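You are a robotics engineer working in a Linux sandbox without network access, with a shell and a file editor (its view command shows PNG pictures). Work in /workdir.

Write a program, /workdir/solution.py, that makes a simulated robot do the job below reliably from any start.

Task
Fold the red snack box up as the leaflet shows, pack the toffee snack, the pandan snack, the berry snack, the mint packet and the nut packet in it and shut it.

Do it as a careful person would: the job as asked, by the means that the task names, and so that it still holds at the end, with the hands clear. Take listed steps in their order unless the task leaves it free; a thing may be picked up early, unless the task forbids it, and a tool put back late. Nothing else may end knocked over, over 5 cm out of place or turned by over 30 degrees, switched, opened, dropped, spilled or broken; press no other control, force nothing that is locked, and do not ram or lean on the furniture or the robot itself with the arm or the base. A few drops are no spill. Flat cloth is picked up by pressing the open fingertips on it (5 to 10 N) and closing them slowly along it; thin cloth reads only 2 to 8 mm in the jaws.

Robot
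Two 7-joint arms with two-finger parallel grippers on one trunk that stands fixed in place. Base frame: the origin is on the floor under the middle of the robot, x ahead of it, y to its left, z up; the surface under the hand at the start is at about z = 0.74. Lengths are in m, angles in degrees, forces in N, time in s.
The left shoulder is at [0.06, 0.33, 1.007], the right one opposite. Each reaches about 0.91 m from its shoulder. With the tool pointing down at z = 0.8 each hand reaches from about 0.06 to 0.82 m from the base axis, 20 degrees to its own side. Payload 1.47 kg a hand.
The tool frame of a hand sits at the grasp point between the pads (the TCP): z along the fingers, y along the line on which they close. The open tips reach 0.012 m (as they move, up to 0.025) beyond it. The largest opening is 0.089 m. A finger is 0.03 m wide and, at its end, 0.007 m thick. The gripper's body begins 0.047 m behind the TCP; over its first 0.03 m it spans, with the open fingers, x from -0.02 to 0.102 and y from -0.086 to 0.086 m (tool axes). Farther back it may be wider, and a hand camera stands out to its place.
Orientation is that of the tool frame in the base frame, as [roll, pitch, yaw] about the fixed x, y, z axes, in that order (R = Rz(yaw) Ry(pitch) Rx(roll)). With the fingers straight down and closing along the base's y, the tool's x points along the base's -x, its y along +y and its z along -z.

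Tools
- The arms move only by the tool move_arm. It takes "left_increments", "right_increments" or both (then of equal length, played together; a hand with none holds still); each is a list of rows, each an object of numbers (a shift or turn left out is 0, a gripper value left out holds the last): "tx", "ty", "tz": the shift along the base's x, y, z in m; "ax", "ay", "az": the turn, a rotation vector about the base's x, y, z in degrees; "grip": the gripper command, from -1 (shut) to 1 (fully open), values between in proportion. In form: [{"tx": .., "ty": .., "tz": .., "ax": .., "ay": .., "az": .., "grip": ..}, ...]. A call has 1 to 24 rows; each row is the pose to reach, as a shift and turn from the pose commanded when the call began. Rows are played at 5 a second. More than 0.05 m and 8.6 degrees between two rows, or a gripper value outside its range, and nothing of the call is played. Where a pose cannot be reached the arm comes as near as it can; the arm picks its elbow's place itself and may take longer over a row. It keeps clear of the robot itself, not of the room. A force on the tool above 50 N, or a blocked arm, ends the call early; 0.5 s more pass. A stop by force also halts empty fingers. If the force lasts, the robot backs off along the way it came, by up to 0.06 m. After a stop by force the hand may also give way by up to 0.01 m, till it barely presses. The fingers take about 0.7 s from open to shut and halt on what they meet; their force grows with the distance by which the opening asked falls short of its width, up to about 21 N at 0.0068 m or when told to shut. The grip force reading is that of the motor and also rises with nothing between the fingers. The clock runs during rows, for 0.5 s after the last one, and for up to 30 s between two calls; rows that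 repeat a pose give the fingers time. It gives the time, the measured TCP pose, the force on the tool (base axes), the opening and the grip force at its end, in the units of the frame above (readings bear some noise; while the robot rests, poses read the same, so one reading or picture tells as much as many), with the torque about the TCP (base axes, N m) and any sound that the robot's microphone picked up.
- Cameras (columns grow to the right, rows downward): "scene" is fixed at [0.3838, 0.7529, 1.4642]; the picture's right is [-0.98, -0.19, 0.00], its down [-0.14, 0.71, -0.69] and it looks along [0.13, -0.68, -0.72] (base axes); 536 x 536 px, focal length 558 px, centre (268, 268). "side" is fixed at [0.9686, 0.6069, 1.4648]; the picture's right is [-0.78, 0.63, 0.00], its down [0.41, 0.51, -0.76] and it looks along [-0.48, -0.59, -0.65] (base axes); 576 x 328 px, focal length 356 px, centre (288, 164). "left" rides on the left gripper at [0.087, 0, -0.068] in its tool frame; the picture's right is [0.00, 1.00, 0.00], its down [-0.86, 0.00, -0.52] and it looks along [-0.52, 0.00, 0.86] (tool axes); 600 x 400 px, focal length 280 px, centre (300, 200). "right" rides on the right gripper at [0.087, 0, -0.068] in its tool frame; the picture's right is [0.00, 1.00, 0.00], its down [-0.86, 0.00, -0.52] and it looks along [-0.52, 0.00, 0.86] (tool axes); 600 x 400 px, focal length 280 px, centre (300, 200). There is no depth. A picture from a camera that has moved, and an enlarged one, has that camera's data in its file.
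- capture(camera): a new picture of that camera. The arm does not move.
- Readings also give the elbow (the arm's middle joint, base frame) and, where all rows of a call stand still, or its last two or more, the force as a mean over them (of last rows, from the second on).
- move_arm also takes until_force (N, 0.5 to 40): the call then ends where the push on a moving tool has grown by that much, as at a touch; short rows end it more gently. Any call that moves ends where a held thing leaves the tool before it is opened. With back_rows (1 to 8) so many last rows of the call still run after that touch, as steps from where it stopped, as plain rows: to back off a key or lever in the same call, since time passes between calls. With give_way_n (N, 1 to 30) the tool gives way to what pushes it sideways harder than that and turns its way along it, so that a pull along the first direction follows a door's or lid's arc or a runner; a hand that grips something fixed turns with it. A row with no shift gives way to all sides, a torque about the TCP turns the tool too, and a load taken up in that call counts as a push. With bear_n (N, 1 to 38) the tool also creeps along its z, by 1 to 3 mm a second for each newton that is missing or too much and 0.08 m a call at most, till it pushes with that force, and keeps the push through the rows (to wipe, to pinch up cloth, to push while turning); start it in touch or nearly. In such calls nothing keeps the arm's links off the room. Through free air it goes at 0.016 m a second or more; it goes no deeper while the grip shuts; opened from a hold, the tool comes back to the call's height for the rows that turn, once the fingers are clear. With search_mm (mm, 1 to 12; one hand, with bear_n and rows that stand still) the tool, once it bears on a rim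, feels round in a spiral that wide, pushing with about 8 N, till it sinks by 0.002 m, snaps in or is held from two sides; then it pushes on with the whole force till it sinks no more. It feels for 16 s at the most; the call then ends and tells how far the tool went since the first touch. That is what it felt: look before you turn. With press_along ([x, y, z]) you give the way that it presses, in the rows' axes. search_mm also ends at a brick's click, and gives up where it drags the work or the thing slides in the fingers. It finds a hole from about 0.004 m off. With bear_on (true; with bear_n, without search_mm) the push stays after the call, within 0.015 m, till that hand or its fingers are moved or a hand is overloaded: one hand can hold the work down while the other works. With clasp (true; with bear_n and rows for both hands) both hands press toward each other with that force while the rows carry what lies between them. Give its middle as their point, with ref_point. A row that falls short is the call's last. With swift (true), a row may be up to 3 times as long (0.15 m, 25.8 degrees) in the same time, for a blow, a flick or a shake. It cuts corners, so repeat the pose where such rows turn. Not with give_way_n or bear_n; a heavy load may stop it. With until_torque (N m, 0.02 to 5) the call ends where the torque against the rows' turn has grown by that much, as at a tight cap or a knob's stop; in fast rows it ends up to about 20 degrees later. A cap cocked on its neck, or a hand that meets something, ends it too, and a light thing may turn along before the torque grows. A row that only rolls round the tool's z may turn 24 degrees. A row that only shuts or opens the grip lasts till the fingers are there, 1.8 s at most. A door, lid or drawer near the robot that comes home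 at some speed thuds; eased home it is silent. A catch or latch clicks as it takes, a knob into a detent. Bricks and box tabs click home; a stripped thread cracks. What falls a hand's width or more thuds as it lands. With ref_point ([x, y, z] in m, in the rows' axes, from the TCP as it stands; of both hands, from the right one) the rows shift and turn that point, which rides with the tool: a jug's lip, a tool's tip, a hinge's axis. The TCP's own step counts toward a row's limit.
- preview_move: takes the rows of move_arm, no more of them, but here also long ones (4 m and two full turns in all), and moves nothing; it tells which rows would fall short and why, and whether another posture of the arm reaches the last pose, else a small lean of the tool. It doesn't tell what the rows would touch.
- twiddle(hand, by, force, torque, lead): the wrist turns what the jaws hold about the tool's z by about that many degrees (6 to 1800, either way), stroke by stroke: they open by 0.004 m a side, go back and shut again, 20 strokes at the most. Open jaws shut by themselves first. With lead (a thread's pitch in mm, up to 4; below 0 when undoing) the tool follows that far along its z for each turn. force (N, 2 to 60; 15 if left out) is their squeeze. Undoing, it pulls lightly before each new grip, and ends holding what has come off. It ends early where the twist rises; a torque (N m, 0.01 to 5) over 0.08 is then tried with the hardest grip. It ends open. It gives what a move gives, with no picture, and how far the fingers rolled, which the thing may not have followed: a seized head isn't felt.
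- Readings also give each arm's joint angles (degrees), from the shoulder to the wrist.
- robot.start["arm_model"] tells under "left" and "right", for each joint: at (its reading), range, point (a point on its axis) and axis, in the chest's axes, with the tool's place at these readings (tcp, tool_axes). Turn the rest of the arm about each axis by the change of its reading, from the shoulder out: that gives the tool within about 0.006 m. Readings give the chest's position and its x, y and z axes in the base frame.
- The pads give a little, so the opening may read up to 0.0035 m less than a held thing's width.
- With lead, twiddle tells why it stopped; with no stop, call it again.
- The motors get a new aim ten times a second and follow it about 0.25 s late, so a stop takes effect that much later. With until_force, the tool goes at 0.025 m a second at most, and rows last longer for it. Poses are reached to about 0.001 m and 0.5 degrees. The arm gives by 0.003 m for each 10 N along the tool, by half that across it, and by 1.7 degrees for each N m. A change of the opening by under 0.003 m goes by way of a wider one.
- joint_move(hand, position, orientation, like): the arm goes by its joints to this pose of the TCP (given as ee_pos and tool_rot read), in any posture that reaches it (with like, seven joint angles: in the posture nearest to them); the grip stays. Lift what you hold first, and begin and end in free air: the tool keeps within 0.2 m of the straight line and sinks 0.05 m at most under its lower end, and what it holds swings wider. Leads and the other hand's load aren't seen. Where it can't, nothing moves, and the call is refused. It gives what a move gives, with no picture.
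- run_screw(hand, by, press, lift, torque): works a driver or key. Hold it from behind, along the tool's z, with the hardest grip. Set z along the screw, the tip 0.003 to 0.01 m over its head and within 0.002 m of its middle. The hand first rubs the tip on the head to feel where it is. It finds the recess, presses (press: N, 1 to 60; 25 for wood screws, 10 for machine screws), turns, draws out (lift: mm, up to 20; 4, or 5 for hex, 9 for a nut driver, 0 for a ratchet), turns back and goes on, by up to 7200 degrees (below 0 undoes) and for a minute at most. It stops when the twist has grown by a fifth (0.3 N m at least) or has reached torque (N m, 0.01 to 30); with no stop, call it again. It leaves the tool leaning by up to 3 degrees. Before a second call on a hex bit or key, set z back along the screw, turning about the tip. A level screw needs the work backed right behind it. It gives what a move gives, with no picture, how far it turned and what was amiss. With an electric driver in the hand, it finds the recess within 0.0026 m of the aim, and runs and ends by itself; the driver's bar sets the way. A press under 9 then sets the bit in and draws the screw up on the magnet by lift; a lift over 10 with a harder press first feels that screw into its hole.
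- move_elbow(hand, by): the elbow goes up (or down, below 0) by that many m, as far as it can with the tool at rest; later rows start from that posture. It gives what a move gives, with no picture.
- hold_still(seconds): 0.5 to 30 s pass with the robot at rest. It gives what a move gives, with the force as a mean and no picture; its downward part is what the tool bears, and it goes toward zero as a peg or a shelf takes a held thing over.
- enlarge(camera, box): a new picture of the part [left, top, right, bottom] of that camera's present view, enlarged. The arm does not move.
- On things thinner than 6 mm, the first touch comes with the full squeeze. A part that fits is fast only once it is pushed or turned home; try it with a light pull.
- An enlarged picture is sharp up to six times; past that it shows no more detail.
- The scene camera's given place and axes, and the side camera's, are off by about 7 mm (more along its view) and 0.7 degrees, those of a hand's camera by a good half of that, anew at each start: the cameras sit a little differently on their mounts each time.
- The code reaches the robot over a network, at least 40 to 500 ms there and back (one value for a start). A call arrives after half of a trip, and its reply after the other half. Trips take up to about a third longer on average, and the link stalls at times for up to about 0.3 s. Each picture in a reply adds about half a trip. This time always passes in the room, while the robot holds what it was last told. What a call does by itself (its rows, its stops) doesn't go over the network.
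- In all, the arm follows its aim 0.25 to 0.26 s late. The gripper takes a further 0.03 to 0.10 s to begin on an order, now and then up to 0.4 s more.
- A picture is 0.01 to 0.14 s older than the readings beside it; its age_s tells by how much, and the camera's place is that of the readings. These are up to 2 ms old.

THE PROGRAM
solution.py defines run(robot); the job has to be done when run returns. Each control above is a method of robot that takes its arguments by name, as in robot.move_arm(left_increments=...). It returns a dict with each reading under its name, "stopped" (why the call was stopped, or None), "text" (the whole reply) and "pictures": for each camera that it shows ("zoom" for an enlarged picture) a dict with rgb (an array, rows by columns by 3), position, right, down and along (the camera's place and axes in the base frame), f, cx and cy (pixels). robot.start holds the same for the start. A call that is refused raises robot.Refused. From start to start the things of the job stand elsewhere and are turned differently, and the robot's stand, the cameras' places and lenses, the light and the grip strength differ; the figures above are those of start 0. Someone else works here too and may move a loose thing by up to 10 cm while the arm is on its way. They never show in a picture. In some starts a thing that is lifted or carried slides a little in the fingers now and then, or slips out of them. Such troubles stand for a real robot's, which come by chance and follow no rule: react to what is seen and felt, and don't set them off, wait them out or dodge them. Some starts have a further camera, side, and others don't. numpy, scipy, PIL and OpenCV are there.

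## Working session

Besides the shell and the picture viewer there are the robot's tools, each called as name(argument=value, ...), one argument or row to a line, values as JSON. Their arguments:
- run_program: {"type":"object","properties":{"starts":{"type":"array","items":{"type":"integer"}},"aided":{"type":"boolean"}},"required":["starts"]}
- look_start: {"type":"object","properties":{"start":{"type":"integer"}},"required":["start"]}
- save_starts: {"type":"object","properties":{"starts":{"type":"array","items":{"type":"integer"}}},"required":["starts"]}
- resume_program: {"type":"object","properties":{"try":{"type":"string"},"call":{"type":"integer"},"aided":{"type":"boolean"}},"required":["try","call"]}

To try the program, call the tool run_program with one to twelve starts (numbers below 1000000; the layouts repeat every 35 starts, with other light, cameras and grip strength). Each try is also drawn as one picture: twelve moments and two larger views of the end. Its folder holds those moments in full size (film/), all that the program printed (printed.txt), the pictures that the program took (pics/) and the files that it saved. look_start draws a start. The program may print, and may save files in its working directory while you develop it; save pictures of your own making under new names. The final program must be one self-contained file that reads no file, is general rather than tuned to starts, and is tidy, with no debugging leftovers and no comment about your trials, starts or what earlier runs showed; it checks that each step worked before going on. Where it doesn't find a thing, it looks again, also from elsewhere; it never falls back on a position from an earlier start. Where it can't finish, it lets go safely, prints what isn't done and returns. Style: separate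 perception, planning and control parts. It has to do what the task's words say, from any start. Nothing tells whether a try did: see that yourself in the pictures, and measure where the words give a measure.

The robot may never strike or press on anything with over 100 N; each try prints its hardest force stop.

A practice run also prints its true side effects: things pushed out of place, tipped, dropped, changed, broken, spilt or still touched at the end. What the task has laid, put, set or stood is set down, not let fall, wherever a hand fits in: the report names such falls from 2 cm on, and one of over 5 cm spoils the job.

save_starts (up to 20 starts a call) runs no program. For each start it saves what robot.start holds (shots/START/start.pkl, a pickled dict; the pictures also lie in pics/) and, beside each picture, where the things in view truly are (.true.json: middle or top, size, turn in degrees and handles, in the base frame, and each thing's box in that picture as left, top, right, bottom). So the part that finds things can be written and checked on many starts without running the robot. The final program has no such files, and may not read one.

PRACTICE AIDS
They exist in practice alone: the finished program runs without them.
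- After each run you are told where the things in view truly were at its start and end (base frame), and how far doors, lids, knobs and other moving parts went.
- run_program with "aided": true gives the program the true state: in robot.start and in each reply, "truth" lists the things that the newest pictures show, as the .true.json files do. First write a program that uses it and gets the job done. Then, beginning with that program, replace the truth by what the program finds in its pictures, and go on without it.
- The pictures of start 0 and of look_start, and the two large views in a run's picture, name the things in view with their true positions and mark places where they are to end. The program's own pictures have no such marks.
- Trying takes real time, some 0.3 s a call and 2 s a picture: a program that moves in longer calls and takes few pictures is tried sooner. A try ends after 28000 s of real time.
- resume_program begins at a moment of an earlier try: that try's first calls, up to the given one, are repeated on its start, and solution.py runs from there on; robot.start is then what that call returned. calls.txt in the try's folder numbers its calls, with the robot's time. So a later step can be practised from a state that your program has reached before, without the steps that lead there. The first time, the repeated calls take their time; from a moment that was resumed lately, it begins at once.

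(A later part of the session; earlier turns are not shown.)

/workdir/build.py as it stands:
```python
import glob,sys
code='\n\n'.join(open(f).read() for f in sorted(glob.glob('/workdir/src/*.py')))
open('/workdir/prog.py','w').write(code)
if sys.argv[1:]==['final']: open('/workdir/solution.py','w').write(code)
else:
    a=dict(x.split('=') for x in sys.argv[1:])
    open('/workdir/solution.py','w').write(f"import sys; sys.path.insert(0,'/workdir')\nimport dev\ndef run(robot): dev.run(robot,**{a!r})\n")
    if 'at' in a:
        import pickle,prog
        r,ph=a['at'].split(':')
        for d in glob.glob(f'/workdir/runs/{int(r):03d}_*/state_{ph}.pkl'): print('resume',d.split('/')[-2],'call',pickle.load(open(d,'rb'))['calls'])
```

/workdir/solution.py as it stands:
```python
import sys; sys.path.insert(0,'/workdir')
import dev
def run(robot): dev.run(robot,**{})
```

```bash
cd /workdir && ls && wc -l src/*.py dev.py build.py && cat src/a_common.py
```

```text
__pycache__
build.py
data.py
dev.py
ed.py
exps.py
lay.py
lib.py
old
ortho.py
pics
prog.py
runs
sheet.py
shots
sm.py
solution.py
src
start0
t.py
tr.py
trq.sh
trr.sh
vt.py
  245 src/a_common.py
  466 src/b_perception.py
  349 src/c_planning.py
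  215 src/d_control.py
  119 src/e_job.py
   91 dev.py
   11 build.py
 1496 total
"""Fold the red snack box as the leaflet shows, pack the five snacks and shut it.

Parts: geometry (the box, the hands), perception (pictures to poses), planning
(poses to paths), control (paths to robot calls) and the job that ties them together.
Lengths are in metres, angles in degrees and forces in newtons.
"""
import math
import re
from dataclasses import dataclass, field, replace

import cv2
import numpy as np
from scipy import linalg, ndimage
from scipy.spatial.transform import Rotation

# ----------------------------------------------------------------------------
# Geometry
# ----------------------------------------------------------------------------

MM = 0.001
UP = np.array([0.0, 0.0, 1.0])
HANDS = ("left", "right")
SIDE = {"left": 1, "right": -1}
SHOULDER = {"left": np.array([0.06, 0.33, 1.007]), "right": np.array([0.06, -0.33, 1.007])}
TABLE = 0.74
WRIST_BEHIND_TCP = 0.247
FULL_OPENING = 0.089
FINGER_HALF_WIDTH = 0.015
CARD = 0.003


class Setback(Exception):
    """A step did not turn out as it should."""


def other(hand):
    return "right" if hand == "left" else "left"


def vec(*values):
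    return np.array(values, float)


def unit(v):
    v = np.asarray(v, float)
    return v / np.linalg.norm(v)


def sin(angle):
    return math.sin(math.radians(angle))


def cos(angle):
    return math.cos(math.radians(angle))


def wrap(angle, period=360.0):
    return (angle + period / 2) % period - period / 2


def azimuth(v):
    return math.degrees(math.atan2(v[1], v[0]))


def level(angle):
    """The level unit vector with this azimuth."""
    return vec(cos(angle), sin(angle), 0)


def rotation(rotvec):
    return Rotation.from_rotvec(np.asarray(rotvec, float), degrees=True).as_matrix()


def hull(points):
    """The convex outline of points as seen from above, anticlockwise."""
    return cv2.convexHull(np.float32(points)[:, :2].copy())[:, 0].astype(float)


def tip_length(opening):
    """How far the fingertips reach beyond the TCP; they swing on parallel links."""
    return math.sqrt(0.055 ** 2 - (opening / 2 - 0.009) ** 2) - 0.030


TIP = vec(0, 0, tip_length(0))
FRONT_CORNER = TIP + vec(FINGER_HALF_WIDTH, 0, 0)  # on the camera's side
BACK_CORNER = TIP - vec(FINGER_HALF_WIDTH, 0, 0)


@dataclass(frozen=True)
class Pose:
    """A hand's pose: its TCP, the azimuth of its camera's side, and how its back leans.

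    The lean is a level vector whose length is the angle from the vertical.
    """
    position: np.ndarray
    heading: float
    lean: np.ndarray = field(default_factory=lambda: np.zeros(3))

    @classmethod
    def at(cls, point, heading, lean=(0, 0, 0), part=TIP):
        """The pose that brings a part of the hand (tool axes) to a point."""
        pose = cls(np.zeros(3), heading, np.asarray(lean, float))
        return replace(pose, position=point - pose.axes @ part)

    @classmethod
    def from_reading(cls, position, roll_pitch_yaw):
        axes = Rotation.from_euler("xyz", roll_pitch_yaw, degrees=True).as_matrix()
        back = -axes[:, 2]
        lean = level(azimuth(back)) * math.degrees(math.acos(min(1.0, back[2])))
        upright = rotation(np.cross(lean, UP)) @ axes
        return cls(np.array(position, float), azimuth(upright[:, 0]), lean)

    @property
    def axes(self):
        return rotation(np.cross(UP, self.lean)) @ rotation(UP * self.heading) @ np.diag([1.0, -1.0, -1.0])

    @property
    def wrist(self):
        return self.point(vec(0, 0, -WRIST_BEHIND_TCP))

    def point(self, part=TIP):
        return self.position + self.axes @ part

    def shifted(self, shift):
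        return replace(self, position=self.position + shift)

    def raised_to(self, height):
        """The same pose, with the fingertips at least at this height."""
        return self.shifted(UP * max(0.0, height - self.point()[2]))

    def towards(self, other, share):
        return Pose(self.position + (other.position - self.position) * share,
                    self.heading + (other.heading - self.heading) * share,
                    self.lean + (other.lean - self.lean) * share)


def mirrored(outline):
    return [(-x, y) for x, y in outline]


def symmetric(half):
    return half + mirrored(half[::-1])


@dataclass(frozen=True)
class Panel:
    """A panel of the flat blank, in mm: its outline, a point on its crease and the way out from it."""
    parent: str
    crease: tuple
    out: tuple
    outline: list

    @property
    def length(self):
        return max(np.dot(np.subtract(p, self.crease), self.out) for p in self.outline) * MM


def blank_panels():
    """The blank's panels, each after its parent. x runs away from the robot, y towards the lid."""
    side = [(91.5, -78.3), (144.5, -78.3), (144.5, 78.3), (91.5, 78.3)]
    ear = [(94.5, 78.3), (143, 78.3), (143, 119), (132.5, 139), (94.5, 139)]
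    wing = [(87, 141), (103.5, 147.6), (114.2, 159.2), (125, 177), (132, 191), (132, 264.6), (87, 282)]
    panels = {
        "base": Panel(None, (0, 0), (0, 1), symmetric([(91.5, -81.5), (91.5, 81.5)])),
        "front wall": Panel("base", (0, -81.5), (0, -1), symmetric([(91.5, -134.5), (91.5, -81.5)])),
        "wall top": Panel("front wall", (0, -134.5), (0, -1), symmetric([(89, -141.4), (89, -134.5)])),
        "inner wall": Panel("wall top", (0, -141.4), (0, -1), symmetric([(86, -193.3), (89, -141.4)])),
        "back wall": Panel("base", (0, 81.5), (0, 1), symmetric([(91.5, 81.5), (91.5, 134.6)])),
        "lid": Panel("back wall", (0, 134.6), (0, 1), symmetric([(88, 134.6), (88, 287.5)])),
        "flap": Panel("lid", (0, 287.5), (0, 1), symmetric([(82, 287.5), (71, 333)])),
    }
    for name, s in (("near", -1), ("far", 1)):
        panels[f"{name} side"] = Panel("base", (91.5 * s, 0), (s, 0), [(x * s, y) for x, y in side])
        panels[f"{name} wing"] = Panel("lid", (87 * s, 225), (s, 0), [(x * s, y) for x, y in wing])
        for end, e in (("front", -1), ("back", 1)):
            panels[f"{name} {end} ear"] = Panel(f"{name} side", (118 * s, 78.3 * e), (0, e),
                                                [(x * s, y * e) for x, y in ear])
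    return panels


PANELS = blank_panels()


@dataclass(frozen=True)
class Box:
    """The box: the middle of its base on the table, its turn, and how far each crease is folded.

    Its x axis points away from the robot and its y axis to the lid, which lies on the
    robot's left (lid_side 1) or right (lid_side -1). A tipped box rests on its back wall
    and lid, with the tray in the air; its middle is then counted as if it lay flat.
    """
    centre: np.ndarray
    yaw: float
    lid_side: int
    folds: dict = field(default_factory=lambda: dict.fromkeys(PANELS, 0.0))
    tipped: bool = False

    def way(self, x, y, z=0.0):
        return level(self.yaw) * x + level(self.yaw + 90) * (y * self.lid_side) + UP * z

    def place(self, x, y, z=0.0):
        """The point with these box coordinates, given in mm."""
        return self.centre + self.way(x, y, z) * MM

    def coordinates(self, point):
        """The box coordinates of a point, in mm."""
        return np.array([(point - self.centre) @ self.way(*axis) for axis in np.eye(3)]) / MM

    def heading(self, x, y):
        return azimuth(self.way(x, y))

    def folded(self, folds):
        return replace(self, folds={**self.folds, **folds})

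    @property
    def lid_hand(self):
        return "left" if self.lid_side > 0 else "right"

    @property
    def front_hand(self):
        return "right" if self.lid_side > 0 else "left"


@dataclass(frozen=True)
class Snack:
    """A snack: its size (along its axis, between the jaws, up), the middle of its underside and its axis' azimuth."""
    name: str
    size: tuple
    centre: np.ndarray = None
    yaw: float = 0.0


def footprint(snack, size=None):
    length, width = size or snack.size[:2]
    along, across = level(snack.yaw) * length / 2, level(snack.yaw + 90) * width / 2
    return np.array([snack.centre + a * along + b * across for a, b in ((1, 1), (1, -1), (-1, -1), (-1, 1))])


SNACKS = (
    Snack("toffee snack", (0.100, 0.038, 0.018)),
    Snack("pandan snack", (0.100, 0.038, 0.018)),
    Snack("berry snack", (0.100, 0.038, 0.018)),
    Snack("mint packet", (0.040, 0.055, 0.018)),
    Snack("nut packet", (0.040, 0.055, 0.020)),
)
```

```bash
cd /workdir && cat src/b_perception.py
```

```text
# ----------------------------------------------------------------------------
# Perception
# ----------------------------------------------------------------------------

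# Hues are log(red / green) and log(green / blue), less those of the table's wood.
HUES = {
    "table": (-0.04, -0.06), "grey": (-0.29, -0.39), "card": (0.64, -0.26), "brown": (0.45, 0.08),
    "toffee snack": (0.17, 0.32), "pandan snack": (-0.47, 0.37), "berry snack": (0.44, -0.62),
    "mint packet": (-0.62, -0.32), "nut packet": (0.03, 0.54),
}
LABELS = [*HUES, "print", "dark", "unseen"]
LOOKS_ALIKE = {"toffee snack": "nut packet", "nut packet": "toffee snack"}

# How far a camera may sit off its given place: a shift along and a turn about its own axes.
MOUNT_ERRORS = {"left": (0.004, 0.004, 0.005, 0.4, 0.4, 0.4), "right": (0.004, 0.004, 0.005, 0.4, 0.4, 0.4),
                "scene": (0.007, 0.007, 0.012, 0.7, 0.7, 0.7)}
CAMERAS = tuple(MOUNT_ERRORS)


def hues(rgb):
    logs = np.log(rgb + 6)
    return logs[..., :2] - logs[..., 1:]


def wood_hue(picture):
    """The table's hue as a camera renders it."""
    hue = hues(cv2.blur(picture["rgb"].astype(np.float32), (5, 5)))[::3, ::3]
    wooden = np.all(np.abs(hue - (0.28, 0.40)) < 0.22, axis=-1)
    return np.median(hue[wooden], axis=0) if wooden.mean() > 0.02 else vec(0.28, 0.40)


def label_pixels(rgb, wood):
    """For each pixel, the index in LABELS of what it shows."""
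    smooth = cv2.GaussianBlur(rgb, (0, 0), 0.8)
    hue = hues(smooth) - np.float32(wood)
    labels = np.argmin([(hue[..., 0] - u) ** 2 + (hue[..., 1] - v) ** 2 for u, v in HUES.values()], axis=0)
    brightness, green = smooth.max(axis=-1), np.log(smooth[..., 1] + 6)
    labels[(brightness < 20) | (labels == LABELS.index("grey")) & (brightness < 60)] = LABELS.index("dark")
    # Print and glare may have the wood's hue, but the wood is smooth and comes in large patches.
    wooden = labels == LABELS.index("table")
    smooth_wood = wooden & (cv2.morphologyEx(green, cv2.MORPH_GRADIENT, np.ones((3, 3), np.uint8)) < 0.2)
    _, patches, sizes, _ = cv2.connectedComponentsWithStats(smooth_wood.astype(np.uint8), connectivity=4)
    labels[wooden & ~(smooth_wood & (sizes[patches, cv2.CC_STAT_AREA] > 2500))] = LABELS.index("print")
    return labels.astype(np.uint8)


def worth(labels, values, rest=0.0):
    """Labels turned into numbers; unseen places count for nothing."""
    return np.float32([values.get(label, 0.0 if label == "unseen" else rest) for label in LABELS])[labels]


class View:
    """A picture, what its pixels show and where its camera stands."""

    def __init__(self, camera, picture, wood, offset):
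        rgb = picture["rgb"].astype(np.float32)
        self.camera = camera
        self.labels = label_pixels(rgb, wood)
        self.redness = cv2.GaussianBlur(rgb[..., 0] - math.exp(wood[0] + 0.2) * rgb[..., 1], (0, 0), 0.7)
        self.focal = picture["f"]
        self.middle = vec(picture["cx"], picture["cy"]) - 0.5
        self.given = np.array(picture["position"]), np.column_stack([picture[k] for k in ("right", "down", "along")])
        self.mount(offset)

    def mount(self, offset):
        position, axes = self.given
        self.position, self.axes = position + axes @ offset[:3], axes @ rotation(offset[3:])

    def local(self, points):
        return (points - self.position) @ self.axes

    def project(self, points):
        local = self.local(points)
        return self.middle + self.focal * local[..., :2] / np.maximum(local[..., 2:], 0.01)

    def rays(self, pixels):
        """The ways through pixels, scaled to one metre of depth."""
        return np.column_stack([(pixels - self.middle) / self.focal, np.ones(len(pixels))]) @ self.axes.T

    def labels_at(self, pixels):
        column, row = np.moveaxis(np.rint(pixels).astype(int), -1, 0)
        height, width = self.labels.shape
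        inside = (column >= 0) & (column < width) & (row >= 0) & (row < height)
        return np.where(inside, self.labels[row.clip(0, height - 1), column.clip(0, width - 1)], LABELS.index("unseen"))

    def sees(self, points):
        return self.labels_at(self.project(points))

    def silhouette(self, outlines):
        """A mask of the pixels that convex outlines cover."""
        mask = np.zeros(self.labels.shape, np.uint8)
        for outline in outlines:
            cv2.fillConvexPoly(mask, np.rint(self.project(outline) * 8).astype(np.int32), 1, shift=3)
        return mask


def grid(*ranges):
    return np.stack(np.meshgrid(*ranges, indexing="ij"), axis=-1)


# -- the box --

class CardModel:
    """The panels as thin convex sheets, with points along their rims."""

    SPACING = 0.008

    def __init__(self):
        self.names = list(PANELS)
        self.parents = [self.names.index(panel.parent or "base") for panel in PANELS.values()]
        self.creases = np.array([(*panel.crease, 0) for panel in PANELS.values()]) * MM
        self.hinges = np.cross([(*panel.out, 0) for panel in PANELS.values()], UP)
        self.outlines = [hull(np.array(panel.outline) * MM) for panel in PANELS.values()]
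        self.bounds = np.zeros((len(PANELS), max(map(len, self.outlines)), 3))
        rim = []
        for index, outline in enumerate(self.outlines):
            for side, (start, end) in enumerate(zip(outline, np.roll(outline, -1, axis=0))):
                out = unit((end - start)[::-1] * (1, -1))
                self.bounds[index, side] = *out, -out @ start
                count = round(np.linalg.norm(end - start) / self.SPACING)
                rim += [(index, *(start + (end - start) * (i + 0.5) / count), *out) for i in range(count)]
        rim = np.array(rim)
        self.owner, self.rim, self.out = rim[:, 0].astype(int), rim[:, 1:3], rim[:, 3:]
        self.cut = ~self.within((self.rim + self.out * MM)[None]).any(axis=0)

    def within(self, points):
        """For each sheet, whether points in its plane lie on it."""
        return (points @ self.bounds[:, :, :2].transpose(0, 2, 1) + self.bounds[:, None, :, 2]).max(axis=-1) <= 0

    def family(self, names):
        """The indices of these panels and of all that hang on them."""
        members = [self.names.index(name) for name in names]
        for index, parent in enumerate(self.parents):
            members += [index] * (parent in members)
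        return members

    def frames(self, box):
        """For each sheet, the matrix that takes the flat blank's mid-plane to its place."""
        turns = rotation(self.hinges * [[box.folds[name]] for name in self.names])
        frames = np.tile(np.eye(4), (len(turns), 1, 1))
        frames[:, :3, :3], frames[:, :3, 3] = turns, self.creases - np.einsum("nij,nj->ni", turns, self.creases)
        root = np.eye(4)
        root[:3] = np.column_stack([box.way(1, 0), box.way(0, 1), UP, box.centre + UP * CARD / 2])
        frames[0] = root @ np.linalg.inv(frames[self.names.index("back wall")]) if box.tipped else root
        for index in range(1, len(frames)):
            frames[index] = frames[self.parents[index]] @ frames[index]
        return frames[:, :3]

    def corners(self, box):
        return [outline @ frame[:, :2].T + frame[:, 3] for outline, frame in zip(self.outlines, self.frames(box))]

    def rim_points(self, frames, chosen, height, beyond=0.0):
        flat = self.rim[chosen] + beyond
        return np.einsum("nij,nj->ni", frames[self.owner[chosen]], np.column_stack([flat, height, np.ones(len(flat))]))

    def depths(self, frames, view, pixels):
        """The depth at which the ray through each pixel first meets a sheet."""
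        origins = np.einsum("ni,nij->nj", view.position - frames[:, :, 3], frames[:, :, :3])[:, None]
        rays = view.rays(pixels) @ frames[:, :, :3]
        depths = -origins[..., 2] / np.where(np.abs(rays[..., 2]) < 1e-9, 1e-9, rays[..., 2])
        met = self.within(origins[..., :2] + depths[..., None] * rays[..., :2]) & (depths > 0)
        return np.where(met, depths, np.inf).min(axis=0)

    def visible_rim(self, frames, view, panels):
        """The rim points where red should end in a view: against the room, or at the card's pale cut edge.

        Gives their indices, their heights over the mid-plane, their pixels and the way out of the red.
        """
        chosen = np.flatnonzero(np.isin(self.owner, panels))
        facing = np.sign(np.einsum("ni,ni->n", view.position - frames[:, :, 3], frames[:, :, 2]))
        height = facing[self.owner[chosen]] * CARD / 2
        out = self.out[chosen] * MM
        points = self.rim_points(frames, chosen, height)
        pixels, depth = view.project(points), view.local(points)[:, 2]
        along, outward, behind = (view.project(self.rim_points(frames, chosen, *where)) - pixels for where in
                                  ((height, out[:, ::-1] * (1, -1)), (height, out), (-height, 0.0)))
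        normals = along[:, ::-1] * (1, -1) / (np.linalg.norm(along, axis=1, keepdims=True) + 1e-9)
        normals *= np.sign(np.sum(normals * outward, axis=1, keepdims=True))
        inner, outer = (self.depths(frames, view, pixels + reach * normals) for reach in (-2, 4))
        pale = self.cut[chosen] & (np.sum(behind * normals, axis=1) > 1.5) & (outer > depth + 0.012)
        shown = (depth > 0.03) & (inner > depth - 0.008) & np.isfinite(inner) & (np.isinf(outer) | pale)
        return chosen[shown], height[shown], pixels[shown], normals[shown]


MODEL = CardModel()


def card_edges(view, pixels, normals, reach):
    """How far along each normal the red ends, within a reach in pixels; NaN where it does not."""
    ways = np.arange(-math.ceil(reach) - 3, math.ceil(reach) + 4)
    lines = pixels[:, None] + ways[:, None] * normals[:, None]
    labels = view.labels_at(lines)
    redness = ndimage.map_coordinates(view.redness, [lines[..., 1], lines[..., 0]], order=1, mode="nearest")
    fall = redness[:, 1:-3] - redness[:, 3:-1]
    red = labels == LABELS.index("card")
    open_ground = ~red & (labels < LABELS.index("dark"))
    ends = red[:, :-6] & red[:, 1:-5] & (open_ground[:, 4:-2] | open_ground[:, 5:-1])
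    ends &= (fall[:, 1:-1] >= fall[:, :-2]) & (fall[:, 1:-1] > fall[:, 2:]) & (fall[:, 1:-1] > 5)
    best = np.argmin(np.where(ends, np.abs(ways[3:-3]), np.inf), axis=1)
    rows = np.arange(len(best))
    before, peak, after = (fall[rows, best + i] for i in range(3))
    refined = ways[3:-3][best] + (before - after) / np.minimum(2 * (before - 2 * peak + after), -1e-6)
    return np.where(ends[rows, best], refined, np.nan)


def adjusted(box, change, free):
    """The box shifted, turned and with the free creases bent by a vector of changes."""
    bent = {name: box.folds[name] + angle for name, angle in zip(free, change[3:])}
    return replace(box.folded(bent), centre=box.centre + vec(*change[:2], 0), yaw=box.yaw + change[2])


def edge_equations(box, free, view, reach):
    """The misses of the model's edges in a view, in units of their noise, and how box and mount change them."""
    frames = MODEL.frames(box)
    chosen, height, pixels, normals = MODEL.visible_rim(frames, view, range(len(PANELS)))
    points = MODEL.rim_points(frames, chosen, height)
    local = view.local(points)
    scale = view.focal / local[:, 2]
    misses = card_edges(view, pixels, normals, np.clip(reach * np.median(scale) if len(scale) else 0, 2, 30))
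    noise = np.hypot(0.7, max(0.0007, reach / 6) * scale)
    slopes = np.column_stack([normals, -np.sum(normals * local[:, :2], axis=1) / local[:, 2]]) * (scale / noise)[:, None]
    nudges = np.diag([1e-4, 1e-4] + [0.05] * (1 + len(free)))
    by_box = [np.sum((MODEL.rim_points(MODEL.frames(adjusted(box, nudge, free)), chosen, height) - points)
                     @ view.axes * slopes, axis=1) / nudge.sum() for nudge in nudges]
    by_mount = np.column_stack([-slopes, np.radians(np.cross(slopes, local))])
    found = np.isfinite(misses)
    return (misses / noise)[found], np.column_stack(by_box)[found], by_mount[found]


@dataclass(frozen=True)
class Mounts:
    """What is known of the cameras' offsets on their mounts: the best guess and its inverse covariance."""
    offsets: np.ndarray = field(default_factory=lambda: np.zeros(6 * len(CAMERAS)))
    certainty: np.ndarray = field(default_factory=lambda: np.diag(np.concatenate(list(MOUNT_ERRORS.values())) ** -2.0))

    @staticmethod
    def part(camera):
        return slice(6 * CAMERAS.index(camera), 6 * CAMERAS.index(camera) + 6)


@dataclass(frozen=True)
class Fit:
    """A fitted box, and how many points of its rim are seen and missing."""
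    box: Box
    mounts: Mounts
    seen: int
    missing: int

    @property
    def share(self):
        return self.seen / max(1, self.seen + self.missing)


def fit_box(box, free, views, mounts):
    """Fit the box's place, its free creases and the cameras' offsets to the edges in some views."""
    count = 3 + len(free)
    prior = linalg.block_diag(np.diag(vec(0.01, 0.01, 4, *[5] * len(free)) ** -2), mounts.certainty)
    change = np.zeros(len(prior))
    for reach in (0.02, 0.014, 0.009, 0.005, 0.003, 0.003):
        normal, pull = prior.copy(), -prior @ change
        for view in views:
            part = mounts.part(view.camera)
            view.mount((mounts.offsets + change[count:])[part])
            misses, by_box, by_mount = edge_equations(adjusted(box, change, free), free, view, reach)
            slopes = np.zeros((len(misses), len(prior)))
            slopes[:, :count], slopes[:, count:][:, part] = by_box, by_mount
            weighted = slopes.T * 0.25 / (1 + (misses / 1.5) ** 2)
            normal += weighted @ slopes
            pull += weighted @ misses
        change += np.linalg.solve(normal, pull)
    learnt = Mounts(mounts.offsets + change[count:], np.linalg.inv(np.linalg.inv(normal)[count:, count:]))
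    for view in views:
        view.mount(learnt.offsets[mounts.part(view.camera)])
    return adjusted(box, change, free), learnt


def rim_support(box, views, panels):
    """How many of the rim points that should show are seen, and how many are missing."""
    frames, seen, missing = MODEL.frames(box), 0, 0
    for view in views:
        _, _, pixels, normals = MODEL.visible_rim(frames, view, panels)
        found = np.isfinite(card_edges(view, pixels, normals, 2))
        hidden = (view.labels_at(pixels + 3 * normals) >= LABELS.index("dark"))
        seen, missing = seen + found.sum(), missing + (~found & ~hidden).sum()
    return seen, missing


def card_evidence(labels):
    return worth(labels, {"card": 1.0, "dark": 0.0}, -1.0)


def likeliest(boxes, views, moved):
    """Of boxes that differ in some panels, the one whose outline and cut edges the views bear out best."""
    evidence = [card_evidence(view.labels) for view in views]
    panels = MODEL.family(moved)

    def score(box):
        corners = MODEL.corners(box)
        seen, missing = rim_support(box, views, panels)
        covered = sum(cv2.mean(each * view.silhouette(corners))[0] * each.size for each, view in zip(evidence, views))
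        return covered + 30 * (seen - 0.5 * missing)

    return max(boxes, key=score)


def search_box(boxes, views, span, step):
    """Of boxes shifted on a grid, the one that puts the most of its surface on red."""
    shifts = grid(*[np.arange(-span, span + step / 2, step)] * 2, [0]).reshape(-1, 1, 3)
    chosen = np.arange(0, len(MODEL.rim), 5)
    best, best_score = None, -np.inf
    for box in boxes:
        points = MODEL.rim_points(MODEL.frames(box), chosen, np.zeros(len(chosen)), -MODEL.out[chosen] * step / 2)
        scores = sum(card_evidence(view.sees(points + shifts)).sum(axis=1) for view in views)
        if scores.max() > best_score:
            best, best_score = replace(box, centre=box.centre + shifts[scores.argmax(), 0]), scores.max()
    return best


def middle_of_red(views):
    """The place on the table round which the views agree on the most red."""
    places = grid(np.arange(0.2, 1.0, 0.01), np.arange(-0.6, 0.6, 0.01), [TABLE])[:, :, 0]
    red = ndimage.gaussian_filter(sum(card_evidence(view.sees(places)) for view in views).clip(0), 9)
    return places[np.unravel_index(red.argmax(), red.shape)]


# -- the table and the snacks --

def table_edge(views):
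    """How far ahead the table begins."""
    ahead = np.arange(0.15, 0.75, 0.002)
    places = grid(ahead, np.arange(-0.45, 0.45, 0.01), [TABLE])[:, :, 0]
    wood = sum(worth(view.sees(places), {"table": 1.0, "grey": -1.0}) for view in views).sum(axis=1)
    return ahead[ndimage.gaussian_filter1d(wood, 3, order=1).argmax()]


def snack_body(snack):
    """Points whose hull is the snack's shape; a bar's wrapper tapers to its sealed ends."""
    length, width, height = snack.size
    face = (length - 0.03, width - 0.008) if length > 2 * width else (length, width)
    return np.vstack([footprint(snack, face), footprint(snack) + UP * height / 2, footprint(snack, face) + UP * height])


def snack_spots(snack, view, middle, span):
    """The places near a middle at which a view shows the most of a snack's colour."""
    offsets = np.arange(-span, span, 0.005)
    places = grid(offsets, offsets, [snack.size[2] / 2])[:, :, 0] + middle
    own = worth(view.sees(places), {snack.name: 1.0})
    density = ndimage.gaussian_filter(own, 3)
    for _ in range(2):
        peak = np.unravel_index(density.argmax(), density.shape)
        if density[peak] < 0.1:
            return
        near = np.linalg.norm(places - places[peak], axis=-1) < 0.06
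        yield np.average(places[near], axis=0, weights=own[near] + 1e-9) - UP * snack.size[2] / 2
        density[near] = 0


def fit_snack(snack, view):
    """Lay a snack's outline over its colour near its given place. Gives the snack and how well it fits, up to 1."""
    values = {**dict.fromkeys(HUES, -1.0), **dict.fromkeys((each.name for each in SNACKS), -0.2),
              "grey": 0.2, "print": 0.3, LOOKS_ALIKE.get(snack.name): 0.5, snack.name: 1.0}
    pixels = view.project(footprint(snack, (0.18, 0.18)))
    corner = np.floor(pixels.min(axis=0)).clip(-100)
    size = (pixels.max(axis=0) - corner).clip(1, 800).astype(int)
    labels = view.labels_at(grid(np.arange(size[0]), np.arange(size[1])).transpose(1, 0, 2) + corner)
    evidence = worth(labels, values)

    def cover(each):
        outline = np.rint(hull(view.project(snack_body(each)) - corner) * 16).astype(np.int32)
        return cv2.fillConvexPoly(np.zeros(labels.shape, np.uint8), outline, 1, shift=4)

    def score(each):
        return cv2.mean(evidence, cover(each))[0]

    snack = max((replace(snack, yaw=yaw) for yaw in range(0, 180, 15)), key=score)
    for step in (8, 8, 4, 4, 2, 2, 1, 1):
        for way in (level(snack.yaw), level(snack.yaw + 90)):
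            snack = max((replace(snack, centre=snack.centre + way * i * step * MM) for i in (0, -1, 1)), key=score)
        snack = max((replace(snack, yaw=snack.yaw + i * step) for i in (0, -1, 1)), key=score)
    inside = cover(snack) > 0
    around = (cover(replace(snack, size=np.add(snack.size, (0.04, 0.04, 0)))) > 0) & ~inside
    if not inside.any():
        return snack, 0.0
    return snack, evidence[inside].mean() - 2 * (evidence[around] - 0.3).clip(0).mean()


class Eyes:
    """Takes pictures and finds the things of the job in the latest ones."""

    def __init__(self, robot):
        self.robot = robot
        self.mounts = Mounts()
        self.wood = {camera: wood_hue(robot.start["pictures"][camera]) for camera in CAMERAS}
        self.views = [self._view(camera, robot.start) for camera in CAMERAS]
        self.table_views = []

    def _view(self, camera, reply):
        return View(camera, reply["pictures"][camera], self.wood[camera], self.mounts.offsets[Mounts.part(camera)])

    def look(self, *cameras):
        self.views = [self._view(camera, self.robot.capture(camera=camera)) for camera in cameras]

    @property
    def near_views(self):
        """The hands' views, which no arm hides."""
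        return [view for view in self.views if view.camera in HANDS]

    def find_blank(self):
        """Search the whole table for the flat blank."""
        middle = middle_of_red(self.views)
        guesses = [search_box([Box(middle - level(yaw + 90) * side * 0.06, yaw, side) for yaw in range(-90, 90, 6)],
                              self.views, 0.06, 0.012) for side in (1, -1)]
        return self.find_box(guesses, learn=True)

    def find_box(self, guesses, moved=(), learn=False):
        """Find the box near one of some guesses, with the moved creases measured afresh; None if it is not seen.

        With learn, the fit also improves the cameras' offsets.
        """
        fits = [self._fit(guess, moved) for guess in guesses]
        if max(fit.share for fit in fits) < 0.7:
            turned = ([replace(guess, yaw=guess.yaw + turn) for turn in range(-36, 37, 6)] for guess in guesses)
            fits += [self._fit(search_box(boxes, self.views, 0.15, 0.015), moved) for boxes in turned]
        best = max(fits, key=lambda fit: fit.seen - fit.missing)
        found = best.share > 0.5 and best.seen > 30
        if found and learn:
            self.mounts = best.mounts
        for view in self.views + self.table_views:
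            view.mount(self.mounts.offsets[Mounts.part(view.camera)])
        return best.box if found else None

    def _fit(self, box, moved):
        for _ in range(2):
            for name in moved:
                angles = range(-45 if "ear" in name else 0, 121, 5)
                box = likeliest([box.folded({name: angle}) for angle in angles], self.near_views, [name])
            start = box
            box, mounts = fit_box(box, moved, self.views, self.mounts)
            if np.linalg.norm(box.centre - start.centre) < 0.004:
                break
        return Fit(box, mounts, *rim_support(box, self.near_views, range(len(PANELS))))

    def find_edge(self):
        return table_edge(self.near_views)

    def find_snacks(self, snacks, least, span):
        """Find snacks round their given places, and at their given heights; those that fit badly are left out."""
        fits = [fit_snack(replace(snack, centre=spot), view) for snack in snacks for view in self.views
                for spot in snack_spots(snack, view, snack.centre, span)]
        found = {}
        for snack, quality in sorted(fits, key=lambda fit: -fit[1]):
            twin = found.get(LOOKS_ALIKE.get(snack.name))
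            if quality > least and not (twin and np.linalg.norm(twin.centre - snack.centre) < 0.04):
                found.setdefault(snack.name, snack)
        return found

    def find_snack(self, snack, span=0.06):
        return self.find_snacks([snack], 0.3, span).get(snack.name)

    def remember_table(self):
        self.table_views += self.near_views

    def is_bare(self, points):
        """Whether all of some points were seen to be table, or card that has been slid off since."""
        values = {"table": 1.0, "card": 1.0, "print": 0.0, "dark": 0.0}
        return bool(np.all(sum(worth(view.sees(points), values, -1.0) for view in self.table_views) > 0))
```

```bash
cd /workdir && cat src/c_planning.py
```

```text
# ----------------------------------------------------------------------------
# Planning
# ----------------------------------------------------------------------------

LOW = 0.035  # heights of the fingertips that clear the snacks,
CLEAR = 0.085  # the walls,
HIGH = 0.205  # and the raised lid
LONGEST_REACH = 0.70


def distance_from_shoulder(hand, point):
    return np.linalg.norm((point - SHOULDER[hand])[:2])


def overreach(hand, pose, reach=LONGEST_REACH):
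    """The level way by which a pose's wrist is too far from the shoulder."""
    offset = pose.wrist - SHOULDER[hand]
    excess = distance_from_shoulder(hand, pose.wrist) - math.sqrt(reach ** 2 - offset[2] ** 2)
    return level(azimuth(offset)) * max(0.0, excess)


def eased(hand, pose):
    """The pose, leant about the fingertips if its wrist would be too far from the shoulder."""
    lean = pose.lean - np.degrees(overreach(hand, pose) / (WRIST_BEHIND_TCP + TIP[2]))
    return Pose.at(pose.point(), pose.heading, lean)


def working_place(box, edge, snacks):
    """Where both hands reach all creases: square to the table's edge, the near panels overhanging it.

    Of such places, the one is taken that has the fewest snacks in its way, and then the nearest.
    """
    x = np.clip(0.47, edge + 0.055, edge + 0.095)
    offsets = np.linspace(np.interp(x, [0.475, 0.52, 0.565], [0.0, 0.05, 0.13]), 0.135, 10)
    places = [replace(box, centre=vec(x, -y * box.lid_side, TABLE), yaw=0.0) for y in offsets]
    return min(places, key=lambda place: (sum(in_the_way(snack, box, place, 0.012) for snack in snacks),
                                          np.linalg.norm(place.centre - box.centre)))


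def routes_apart(starts, goals, height):
    """Routes for both hands: up, out to their own sides, round to the new attitude, in and down."""
    middle = np.mean([goal.position[1] for goal in goals.values()])
    routes = {}
    for hand, side in SIDE.items():
        start, goal = (eased(hand, poses[hand].raised_to(height)) for poses in (starts, goals))
        out = lambda pose: pose.shifted(vec(0, side * max(0.0, 0.16 - side * (pose.position[1] - middle)), 0))
        routes[hand] = [start, out(start), out(goal), goal, goals[hand]]
    return routes


def holding_pose(box, hand, x, y, lean, opening):
    """Spread fingertips on the card at box coordinates; the hand faces and leans to its own side."""
    way = box.way(0, 1 if hand == box.lid_hand else -1)
    corner = vec(FINGER_HALF_WIDTH if lean else 0, 0, tip_length(opening))
    return Pose.at(box.place(x, y, 3), azimuth(way), way * lean, corner)


def box_in_place(box, goal, edge, slack):
    """Whether the box is near its goal, with its base on the table and its near side and wing beyond the edge."""
    miss = np.abs(box.centre - goal.centre).max()
    return (miss < 0.015 + 4 * slack and (box.tipped or abs(box.yaw) < 3 + 500 * slack)
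            and all(0.047 - slack < box.place(0, y)[0] - edge < 0.106 + slack for y in (0, 225)))


def dragging_strokes(box, goal):
    """For each hand, a stroke that draws its end of the blank towards the goal.

    The card follows by about three quarters, so the stroke starts off the middle and goes too far.
    A hand that has little way to go presses lightly, to let the card turn under it.
    """
    spots = {box.lid_hand: 200}
    if not box.tipped:
        spots[box.front_hand] = -105 if box.folds["front wall"] < 5 else -20
    shifts = {hand: goal.place(0, y) - box.place(0, y) for hand, y in spots.items()}
    longest = max(np.linalg.norm(shift) for shift in shifts.values())
    scale = min(1.3 + 0.005 / longest, 1 + 0.035 / longest, 0.16 / longest)
    strokes = {}
    for hand, y in spots.items():
        heading = box.heading(0, y)
        start = box.place(0, y, 3) - shifts[hand] * scale * 0.12
        depth = UP * np.interp(np.linalg.norm(shifts[hand]), [0, longest], [0.002, 0.008])
        points = start + UP * 0.003, start - depth, start - depth + shifts[hand] * scale
        strokes[hand] = [Pose.at(point, heading) for point in points]
    return strokes


@dataclass(frozen=True)
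class Crease:
    """A level crease, and the shut fingers that work its panel in the upright plane across it."""
    origin: np.ndarray
    out: np.ndarray
    length: float

    @classmethod
    def of(cls, box, name, along=0.0, length=None):
        """The crease of a panel, so many mm along it; a longer length takes the panels beyond it along."""
        panel = PANELS[name]
        origin = box.place(*np.add(panel.crease, np.abs(panel.out[::-1]) * along))
        return cls(origin, box.way(*panel.out), length or panel.length)

    def finger(self, out, up, lean=0.0):
        """The fingers with their narrow side to the crease and that side's corner at a place in the plane."""
        return Pose.at(self.origin + self.out * out + UP * up, azimuth(self.out), self.out * lean, BACK_CORNER)

    def coordinates(self, pose):
        offset = pose.point(BACK_CORNER) - self.origin
        return offset @ self.out, offset[2]

    @staticmethod
    def underside(angle, radius):
        return radius * cos(angle) + CARD / 2 * sin(angle), radius * sin(angle) + CARD / 2 * (1 - cos(angle))

    def on_face(self, angle, radius, lean=0.0):
        """The fingertip's corner on the outer face of the panel, folded by an angle."""
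        return self.finger(*self.underside(angle, radius), lean)


def steps(first, last, step):
    """Evenly spaced values after the first, up to the last."""
    return np.linspace(first, last, max(1, math.ceil(abs(last - first) / step)) + 1)[1:]


def scooping_path(crease, radius, lean):
    """From below the edge of a panel that overhangs the table, till the fingertip bears on its face."""
    path = []
    for angle in [0, *steps(0, 90 - lean, 5)]:
        depth = np.interp(angle, [0, 90 - lean], [0.026, crease.length - radius])
        push = np.interp(angle, [10, 35], [0.004, 0])
        out, up = crease.underside(angle, crease.length)
        path.append(crease.finger(out - push - depth * sin(lean), up - depth * cos(lean), lean))
    return path


def prising_path(crease, start, end_angle):
    """Up the arc of a panel's edge, slowly at first, from where the finger has met that edge."""
    path, travelled = [start] * 5, 0.0
    while travelled < crease.length * math.radians(end_angle):
        travelled += min(0.002 + 0.08 * travelled, 0.008)
        angle = math.degrees(travelled / crease.length)
        path.append(start.shifted(crease.length * (UP * sin(angle) - crease.out * (1 - cos(angle)))))
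    return path


def rearing_path(crease, radius):
    """A fresh hold on the edge of a panel that now stands off the table, and on up to its face."""
    path = [crease.finger(crease.length + 0.004, 0.012), crease.finger(crease.length + 0.004, 0.002)]
    for angle in [10, *steps(10, 55, 4)]:
        out, up = crease.underside(angle, crease.length)
        path.append(crease.finger(out - np.interp(angle, [40, 55], [0.0055, 0.003]), max(0.002, up - 0.009)))
    return path + [crease.on_face(80, radius)]


def ear_path(box, s, e, angles):
    """Poses of a finger on a circle about an ear's crease; 0 is in line with the side.

    The finger trails and rises, or it would tip the side inwards and dig the ear into the floor.
    """
    return [Pose.at(box.place(s * (93 - 45 * sin(a)), e * (78.3 + 45 * cos(a)), np.interp(a, [-10, 90], [8, 18])),
                    box.heading(0, e), box.way(s * cos(a), e * sin(a)) * np.interp(a, [60, 110], [8, 0]))
            for a in angles]


def rolling_path(box):
    """Catch the raised front's free edge under the fingers' end and lead it round and down into the tray.

    Led so, the front wall stays short of the upright and leaves the ears where they are.
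    """
    heading, out = box.heading(0, -1), box.way(0, -1)
    middle = [(-95, 100, 10), (-53, 100, 10), (-53, 100, -3), (-54, 95, -5), (-43, 83, -5), (-33, 70, 0)]
    corner = [(-41, 55, 8), (-41, 42, 8), (-48, 29, 5), (-61, 20, 0), (-72, 17, 0), (-74, 28, 0)]
    return ([Pose.at(box.place(0, y, z), heading, out * lean) for y, z, lean in middle]
            + [Pose.at(box.place(0, y, z), heading, out * lean, FRONT_CORNER)
               for y, z, lean in corner])


def locking_pose(box, y, z, lean):
    """Shut fingers inside the front: one's back bears on the inner wall, its joint (at y, z) on the wall top."""
    return Pose.at(box.place(0, y, z), box.heading(1, 0), box.way(0, 1) * lean, TIP - vec(0, 0, 0.043))


def hoisting_path(crease, angles, depth, push):
    """Along the arc of a long panel's edge, with the fingertip some depth below it and pushed against it."""
    return [crease.finger(crease.length * cos(angle) - np.interp(angle, [45, 65], [push, 0]),
                          crease.length * sin(angle) - depth, -1) for angle in angles]


def arc_angles(crease, first, last):
    """Angles for rows along an edge's arc, in small steps while the edge is near the table."""
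    angles = [first]
    while angles[-1] < last:
        height = crease.length * math.radians(angles[-1])
        angles.append(min(last, angles[-1] + math.degrees(min(0.0013 + 0.35 * height, 0.011) / crease.length)))
    return angles


def tipping_path(crease, angles, push):
    """A fingertip on the front wall, turning the tray about the back wall's crease."""
    path = []
    for angle in angles:
        radius = crease.length - push + np.interp(angle, [0, 40], [0, 0.003])
        path.append(crease.finger(radius * cos(angle) - 0.025 * sin(angle), radius * sin(angle) + 0.025 * cos(angle),
                                  np.interp(angle, [0, 40], [8, 0])))
    return path


def rearing_lid_path(box, rest):
    """A finger under the lid's far edge, which rears the back wall from its rest to the upright."""
    crease = Crease.of(box, "back wall", length=0.206)
    path = []
    for angle in [rest - 12, *steps(rest - 12, 84, 4)]:
        lean = np.interp(angle, [50, 85], [25, 0])
        depth = np.interp(angle, [rest, 84], [0.03, 0.024])
        path.append(crease.finger(crease.length * cos(angle) - depth * sin(lean),
                                  max(0.02, crease.length * sin(angle) - depth * cos(lean)), lean))
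    return path


def shutting_path(box, first, last):
    """A finger on the lid's outer face, tipping it forward over the upright back wall."""
    hinge = Crease(box.place(0, 81.5, 52), box.way(0, 1), 0.153)
    return [hinge.on_face(angle, np.interp(angle, [90, 150], [0.125, 0.1]), np.interp(angle, [110, 150, 180], [0, 28, 0]))
            for angle in steps(first, last, 5)]


# -- snacks --

BLANK_OUTLINE = [(-145, -139), (-88, -193), (88, -193), (145, -139), (145, 265), (71, 333), (-71, 333), (-145, 265)]
WORK_AREA = [(-150, -150), (-60, -240), (60, -240), (160, -160), (190, -30), (190, 260), (60, 380), (-60, 380), (-150, 280)]
PACKING = ((35, 10, None), (-33, 10, None), (35, 10, 0), (-33, -14, 1), (-33, 34, 1))
GRASP_REACH = LONGEST_REACH + 0.03


def finger_room(snack):
    return footprint(snack, (0.04, snack.size[1] + 0.05))


def gap(first, second):
    """The width of the widest straight lane between two convex outlines; below 0 if they overlap."""
    first, second = first[:, :2], second[:, :2]
    sides = np.vstack([np.roll(first, 1, 0) - first, np.roll(second, 1, 0) - second])
    normals = sides[:, ::-1] * (1, -1) / np.linalg.norm(sides, axis=1, keepdims=True)
    a, b = first @ normals.T, second @ normals.T
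    return np.maximum(a.min(0) - b.max(0), b.min(0) - a.max(0)).max()


def busy_areas(box, goal):
    """Where the blank slides along, and where the fingers will work round it."""
    swept = [each.place(*point) for each in (box, goal) for point in BLANK_OUTLINE]
    return [hull(swept), hull([goal.place(*point) for point in WORK_AREA])]


def in_the_way(snack, box, goal, margin):
    swept, worked = busy_areas(box, goal)
    return gap(footprint(snack), swept) < margin - 0.012 or gap(footprint(snack), worked) < margin


def nearer_hand(snack):
    return "left" if snack.centre[1] > 0 else "right"


def spare_places(hand, snack, areas, others, edge):
    """Places aside for a snack, the nearest first, with room round it for the fingers."""
    places = [replace(snack, centre=vec(x, y * SIDE[hand], TABLE), yaw=yaw)
              for x in np.arange(edge + 0.04, 0.8, 0.02) for y in np.arange(0.1, 0.7, 0.02) for yaw in (0, 90)]
    for place in sorted(places, key=lambda place: np.linalg.norm(place.centre - snack.centre)):
        outline = footprint(place)
        if (0.28 < distance_from_shoulder(hand, place.centre) < LONGEST_REACH
                and outline[:, 0].min() > edge + 0.015
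                and all(gap(outline, area) > 0.015 for area in areas)
                and all(min(gap(outline, footprint(each)) - 0.015, gap(outline, finger_room(each)),
                            gap(finger_room(place), footprint(each))) > 0.005 for each in others)):
            yield place


def ground_needed(place, edge):
    """Points of the table under and round a snack, and ahead of it where the hand's camera stands out."""
    low, high = footprint(place).min(axis=0) - 0.02, footprint(place).max(axis=0) + 0.02
    ahead = np.linspace(max(low[0], edge + 0.01), max(high[0], place.centre[0] + 0.08), 10)
    return grid(ahead, np.linspace(low[1], high[1], 8), [TABLE]).reshape(-1, 3)


def in_tray(box, point):
    return bool(np.all(np.abs(box.coordinates(point)[:2]) < (91, 81)))


def resting(snack, box, others):
    """The snack at the height of what lies under it: the table, the tray's floor or a packed snack."""
    floor = TABLE + CARD * in_tray(box, snack.centre)
    under = [each.centre[2] + each.size[2] for each in others if gap(footprint(snack), footprint(each)) < -0.015]
    return replace(snack, centre=vec(*snack.centre[:2], max([floor, *under])))


def lies_at(snack, place, within):
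    return np.linalg.norm(snack.centre - place.centre) < within and abs(wrap(snack.yaw - place.yaw, 180)) < 15


def packed_place(box, index):
    """Where a snack belongs: two bars lie across the floor, and the other snacks on them."""
    x, y, below = PACKING[index]
    height = CARD + (0 if below is None else SNACKS[below].size[2])
    return replace(SNACKS[index], centre=box.place(x, y) + UP * height, yaw=box.yaw + 90)


def grasping_pose(hand, snack):
    """The fingertips on both sides of a snack, just above what it lies on."""
    outward = azimuth(snack.centre - SHOULDER[hand])
    pose = eased(hand, Pose.at(snack.centre, outward + wrap(snack.yaw - outward, 180)))
    tip = vec(0, 0, tip_length(snack.size[1]))
    tilt = 0.03 * sin(np.linalg.norm(pose.lean))
    return Pose.at(snack.centre + UP * (0.004 + tilt), pose.heading, pose.lean, tip)


def as_held(snack, grasp, pose):
    """Where a snack that was taken with a grasp is when the hand has a pose."""
    centre = pose.point((snack.centre - grasp.position) @ grasp.axes)
    return replace(snack, centre=centre, yaw=pose.heading)


def drawing_stroke(hand, snack):
    """A stroke of a fingertip on top of a snack that draws it within easy reach."""
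    outward = azimuth(snack.centre - SHOULDER[hand])
    way = distance_from_shoulder(hand, snack.centre) - LONGEST_REACH + 0.02
    start = snack.centre + UP * snack.size[2]
    lean = eased(hand, Pose.at(start + level(outward) * 0.03, outward)).lean
    return [Pose.at(point, outward, lean, BACK_CORNER) for point in (start, start - level(outward) * way)]


def parking_pose(hand):
    return Pose.at(vec(0.38, 0.42 * SIDE[hand], TABLE + 0.2), 45 * SIDE[hand])



def inspecting_poses(box):
    """Both hands high over their ends of the box, their cameras looking inwards."""
    poses = {box.front_hand: Pose.at(box.place(0, -80) + UP * HIGH, box.heading(0, -1)),
             box.lid_hand: Pose.at(box.place(0, 225) + UP * HIGH, box.heading(0, 1))}
    return {hand: pose.shifted(-overreach(hand, pose, 0.64)) for hand, pose in poses.items()}


def facing_poses():
    """Both hands high over the middle of the table, their cameras looking inwards."""
    return {hand: Pose.at(vec(0.48, 0.17 * side, TABLE + 0.23), 90 * side) for hand, side in SIDE.items()}


def surveying_poses(edge):
    """Pairs of poses, each hand high over its own side of the table with its camera looking straight down."""
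    for ahead, aside in ((0.15, 0.36), (0.15, 0.52), (0.22, 0.22), (0.25, 0.45)):
        yield {hand: Pose.at(vec(max(0.35, edge) + ahead, aside * side, TABLE + 0.26), 0, vec(-33, 0, 0))
               for hand, side in SIDE.items()}
```

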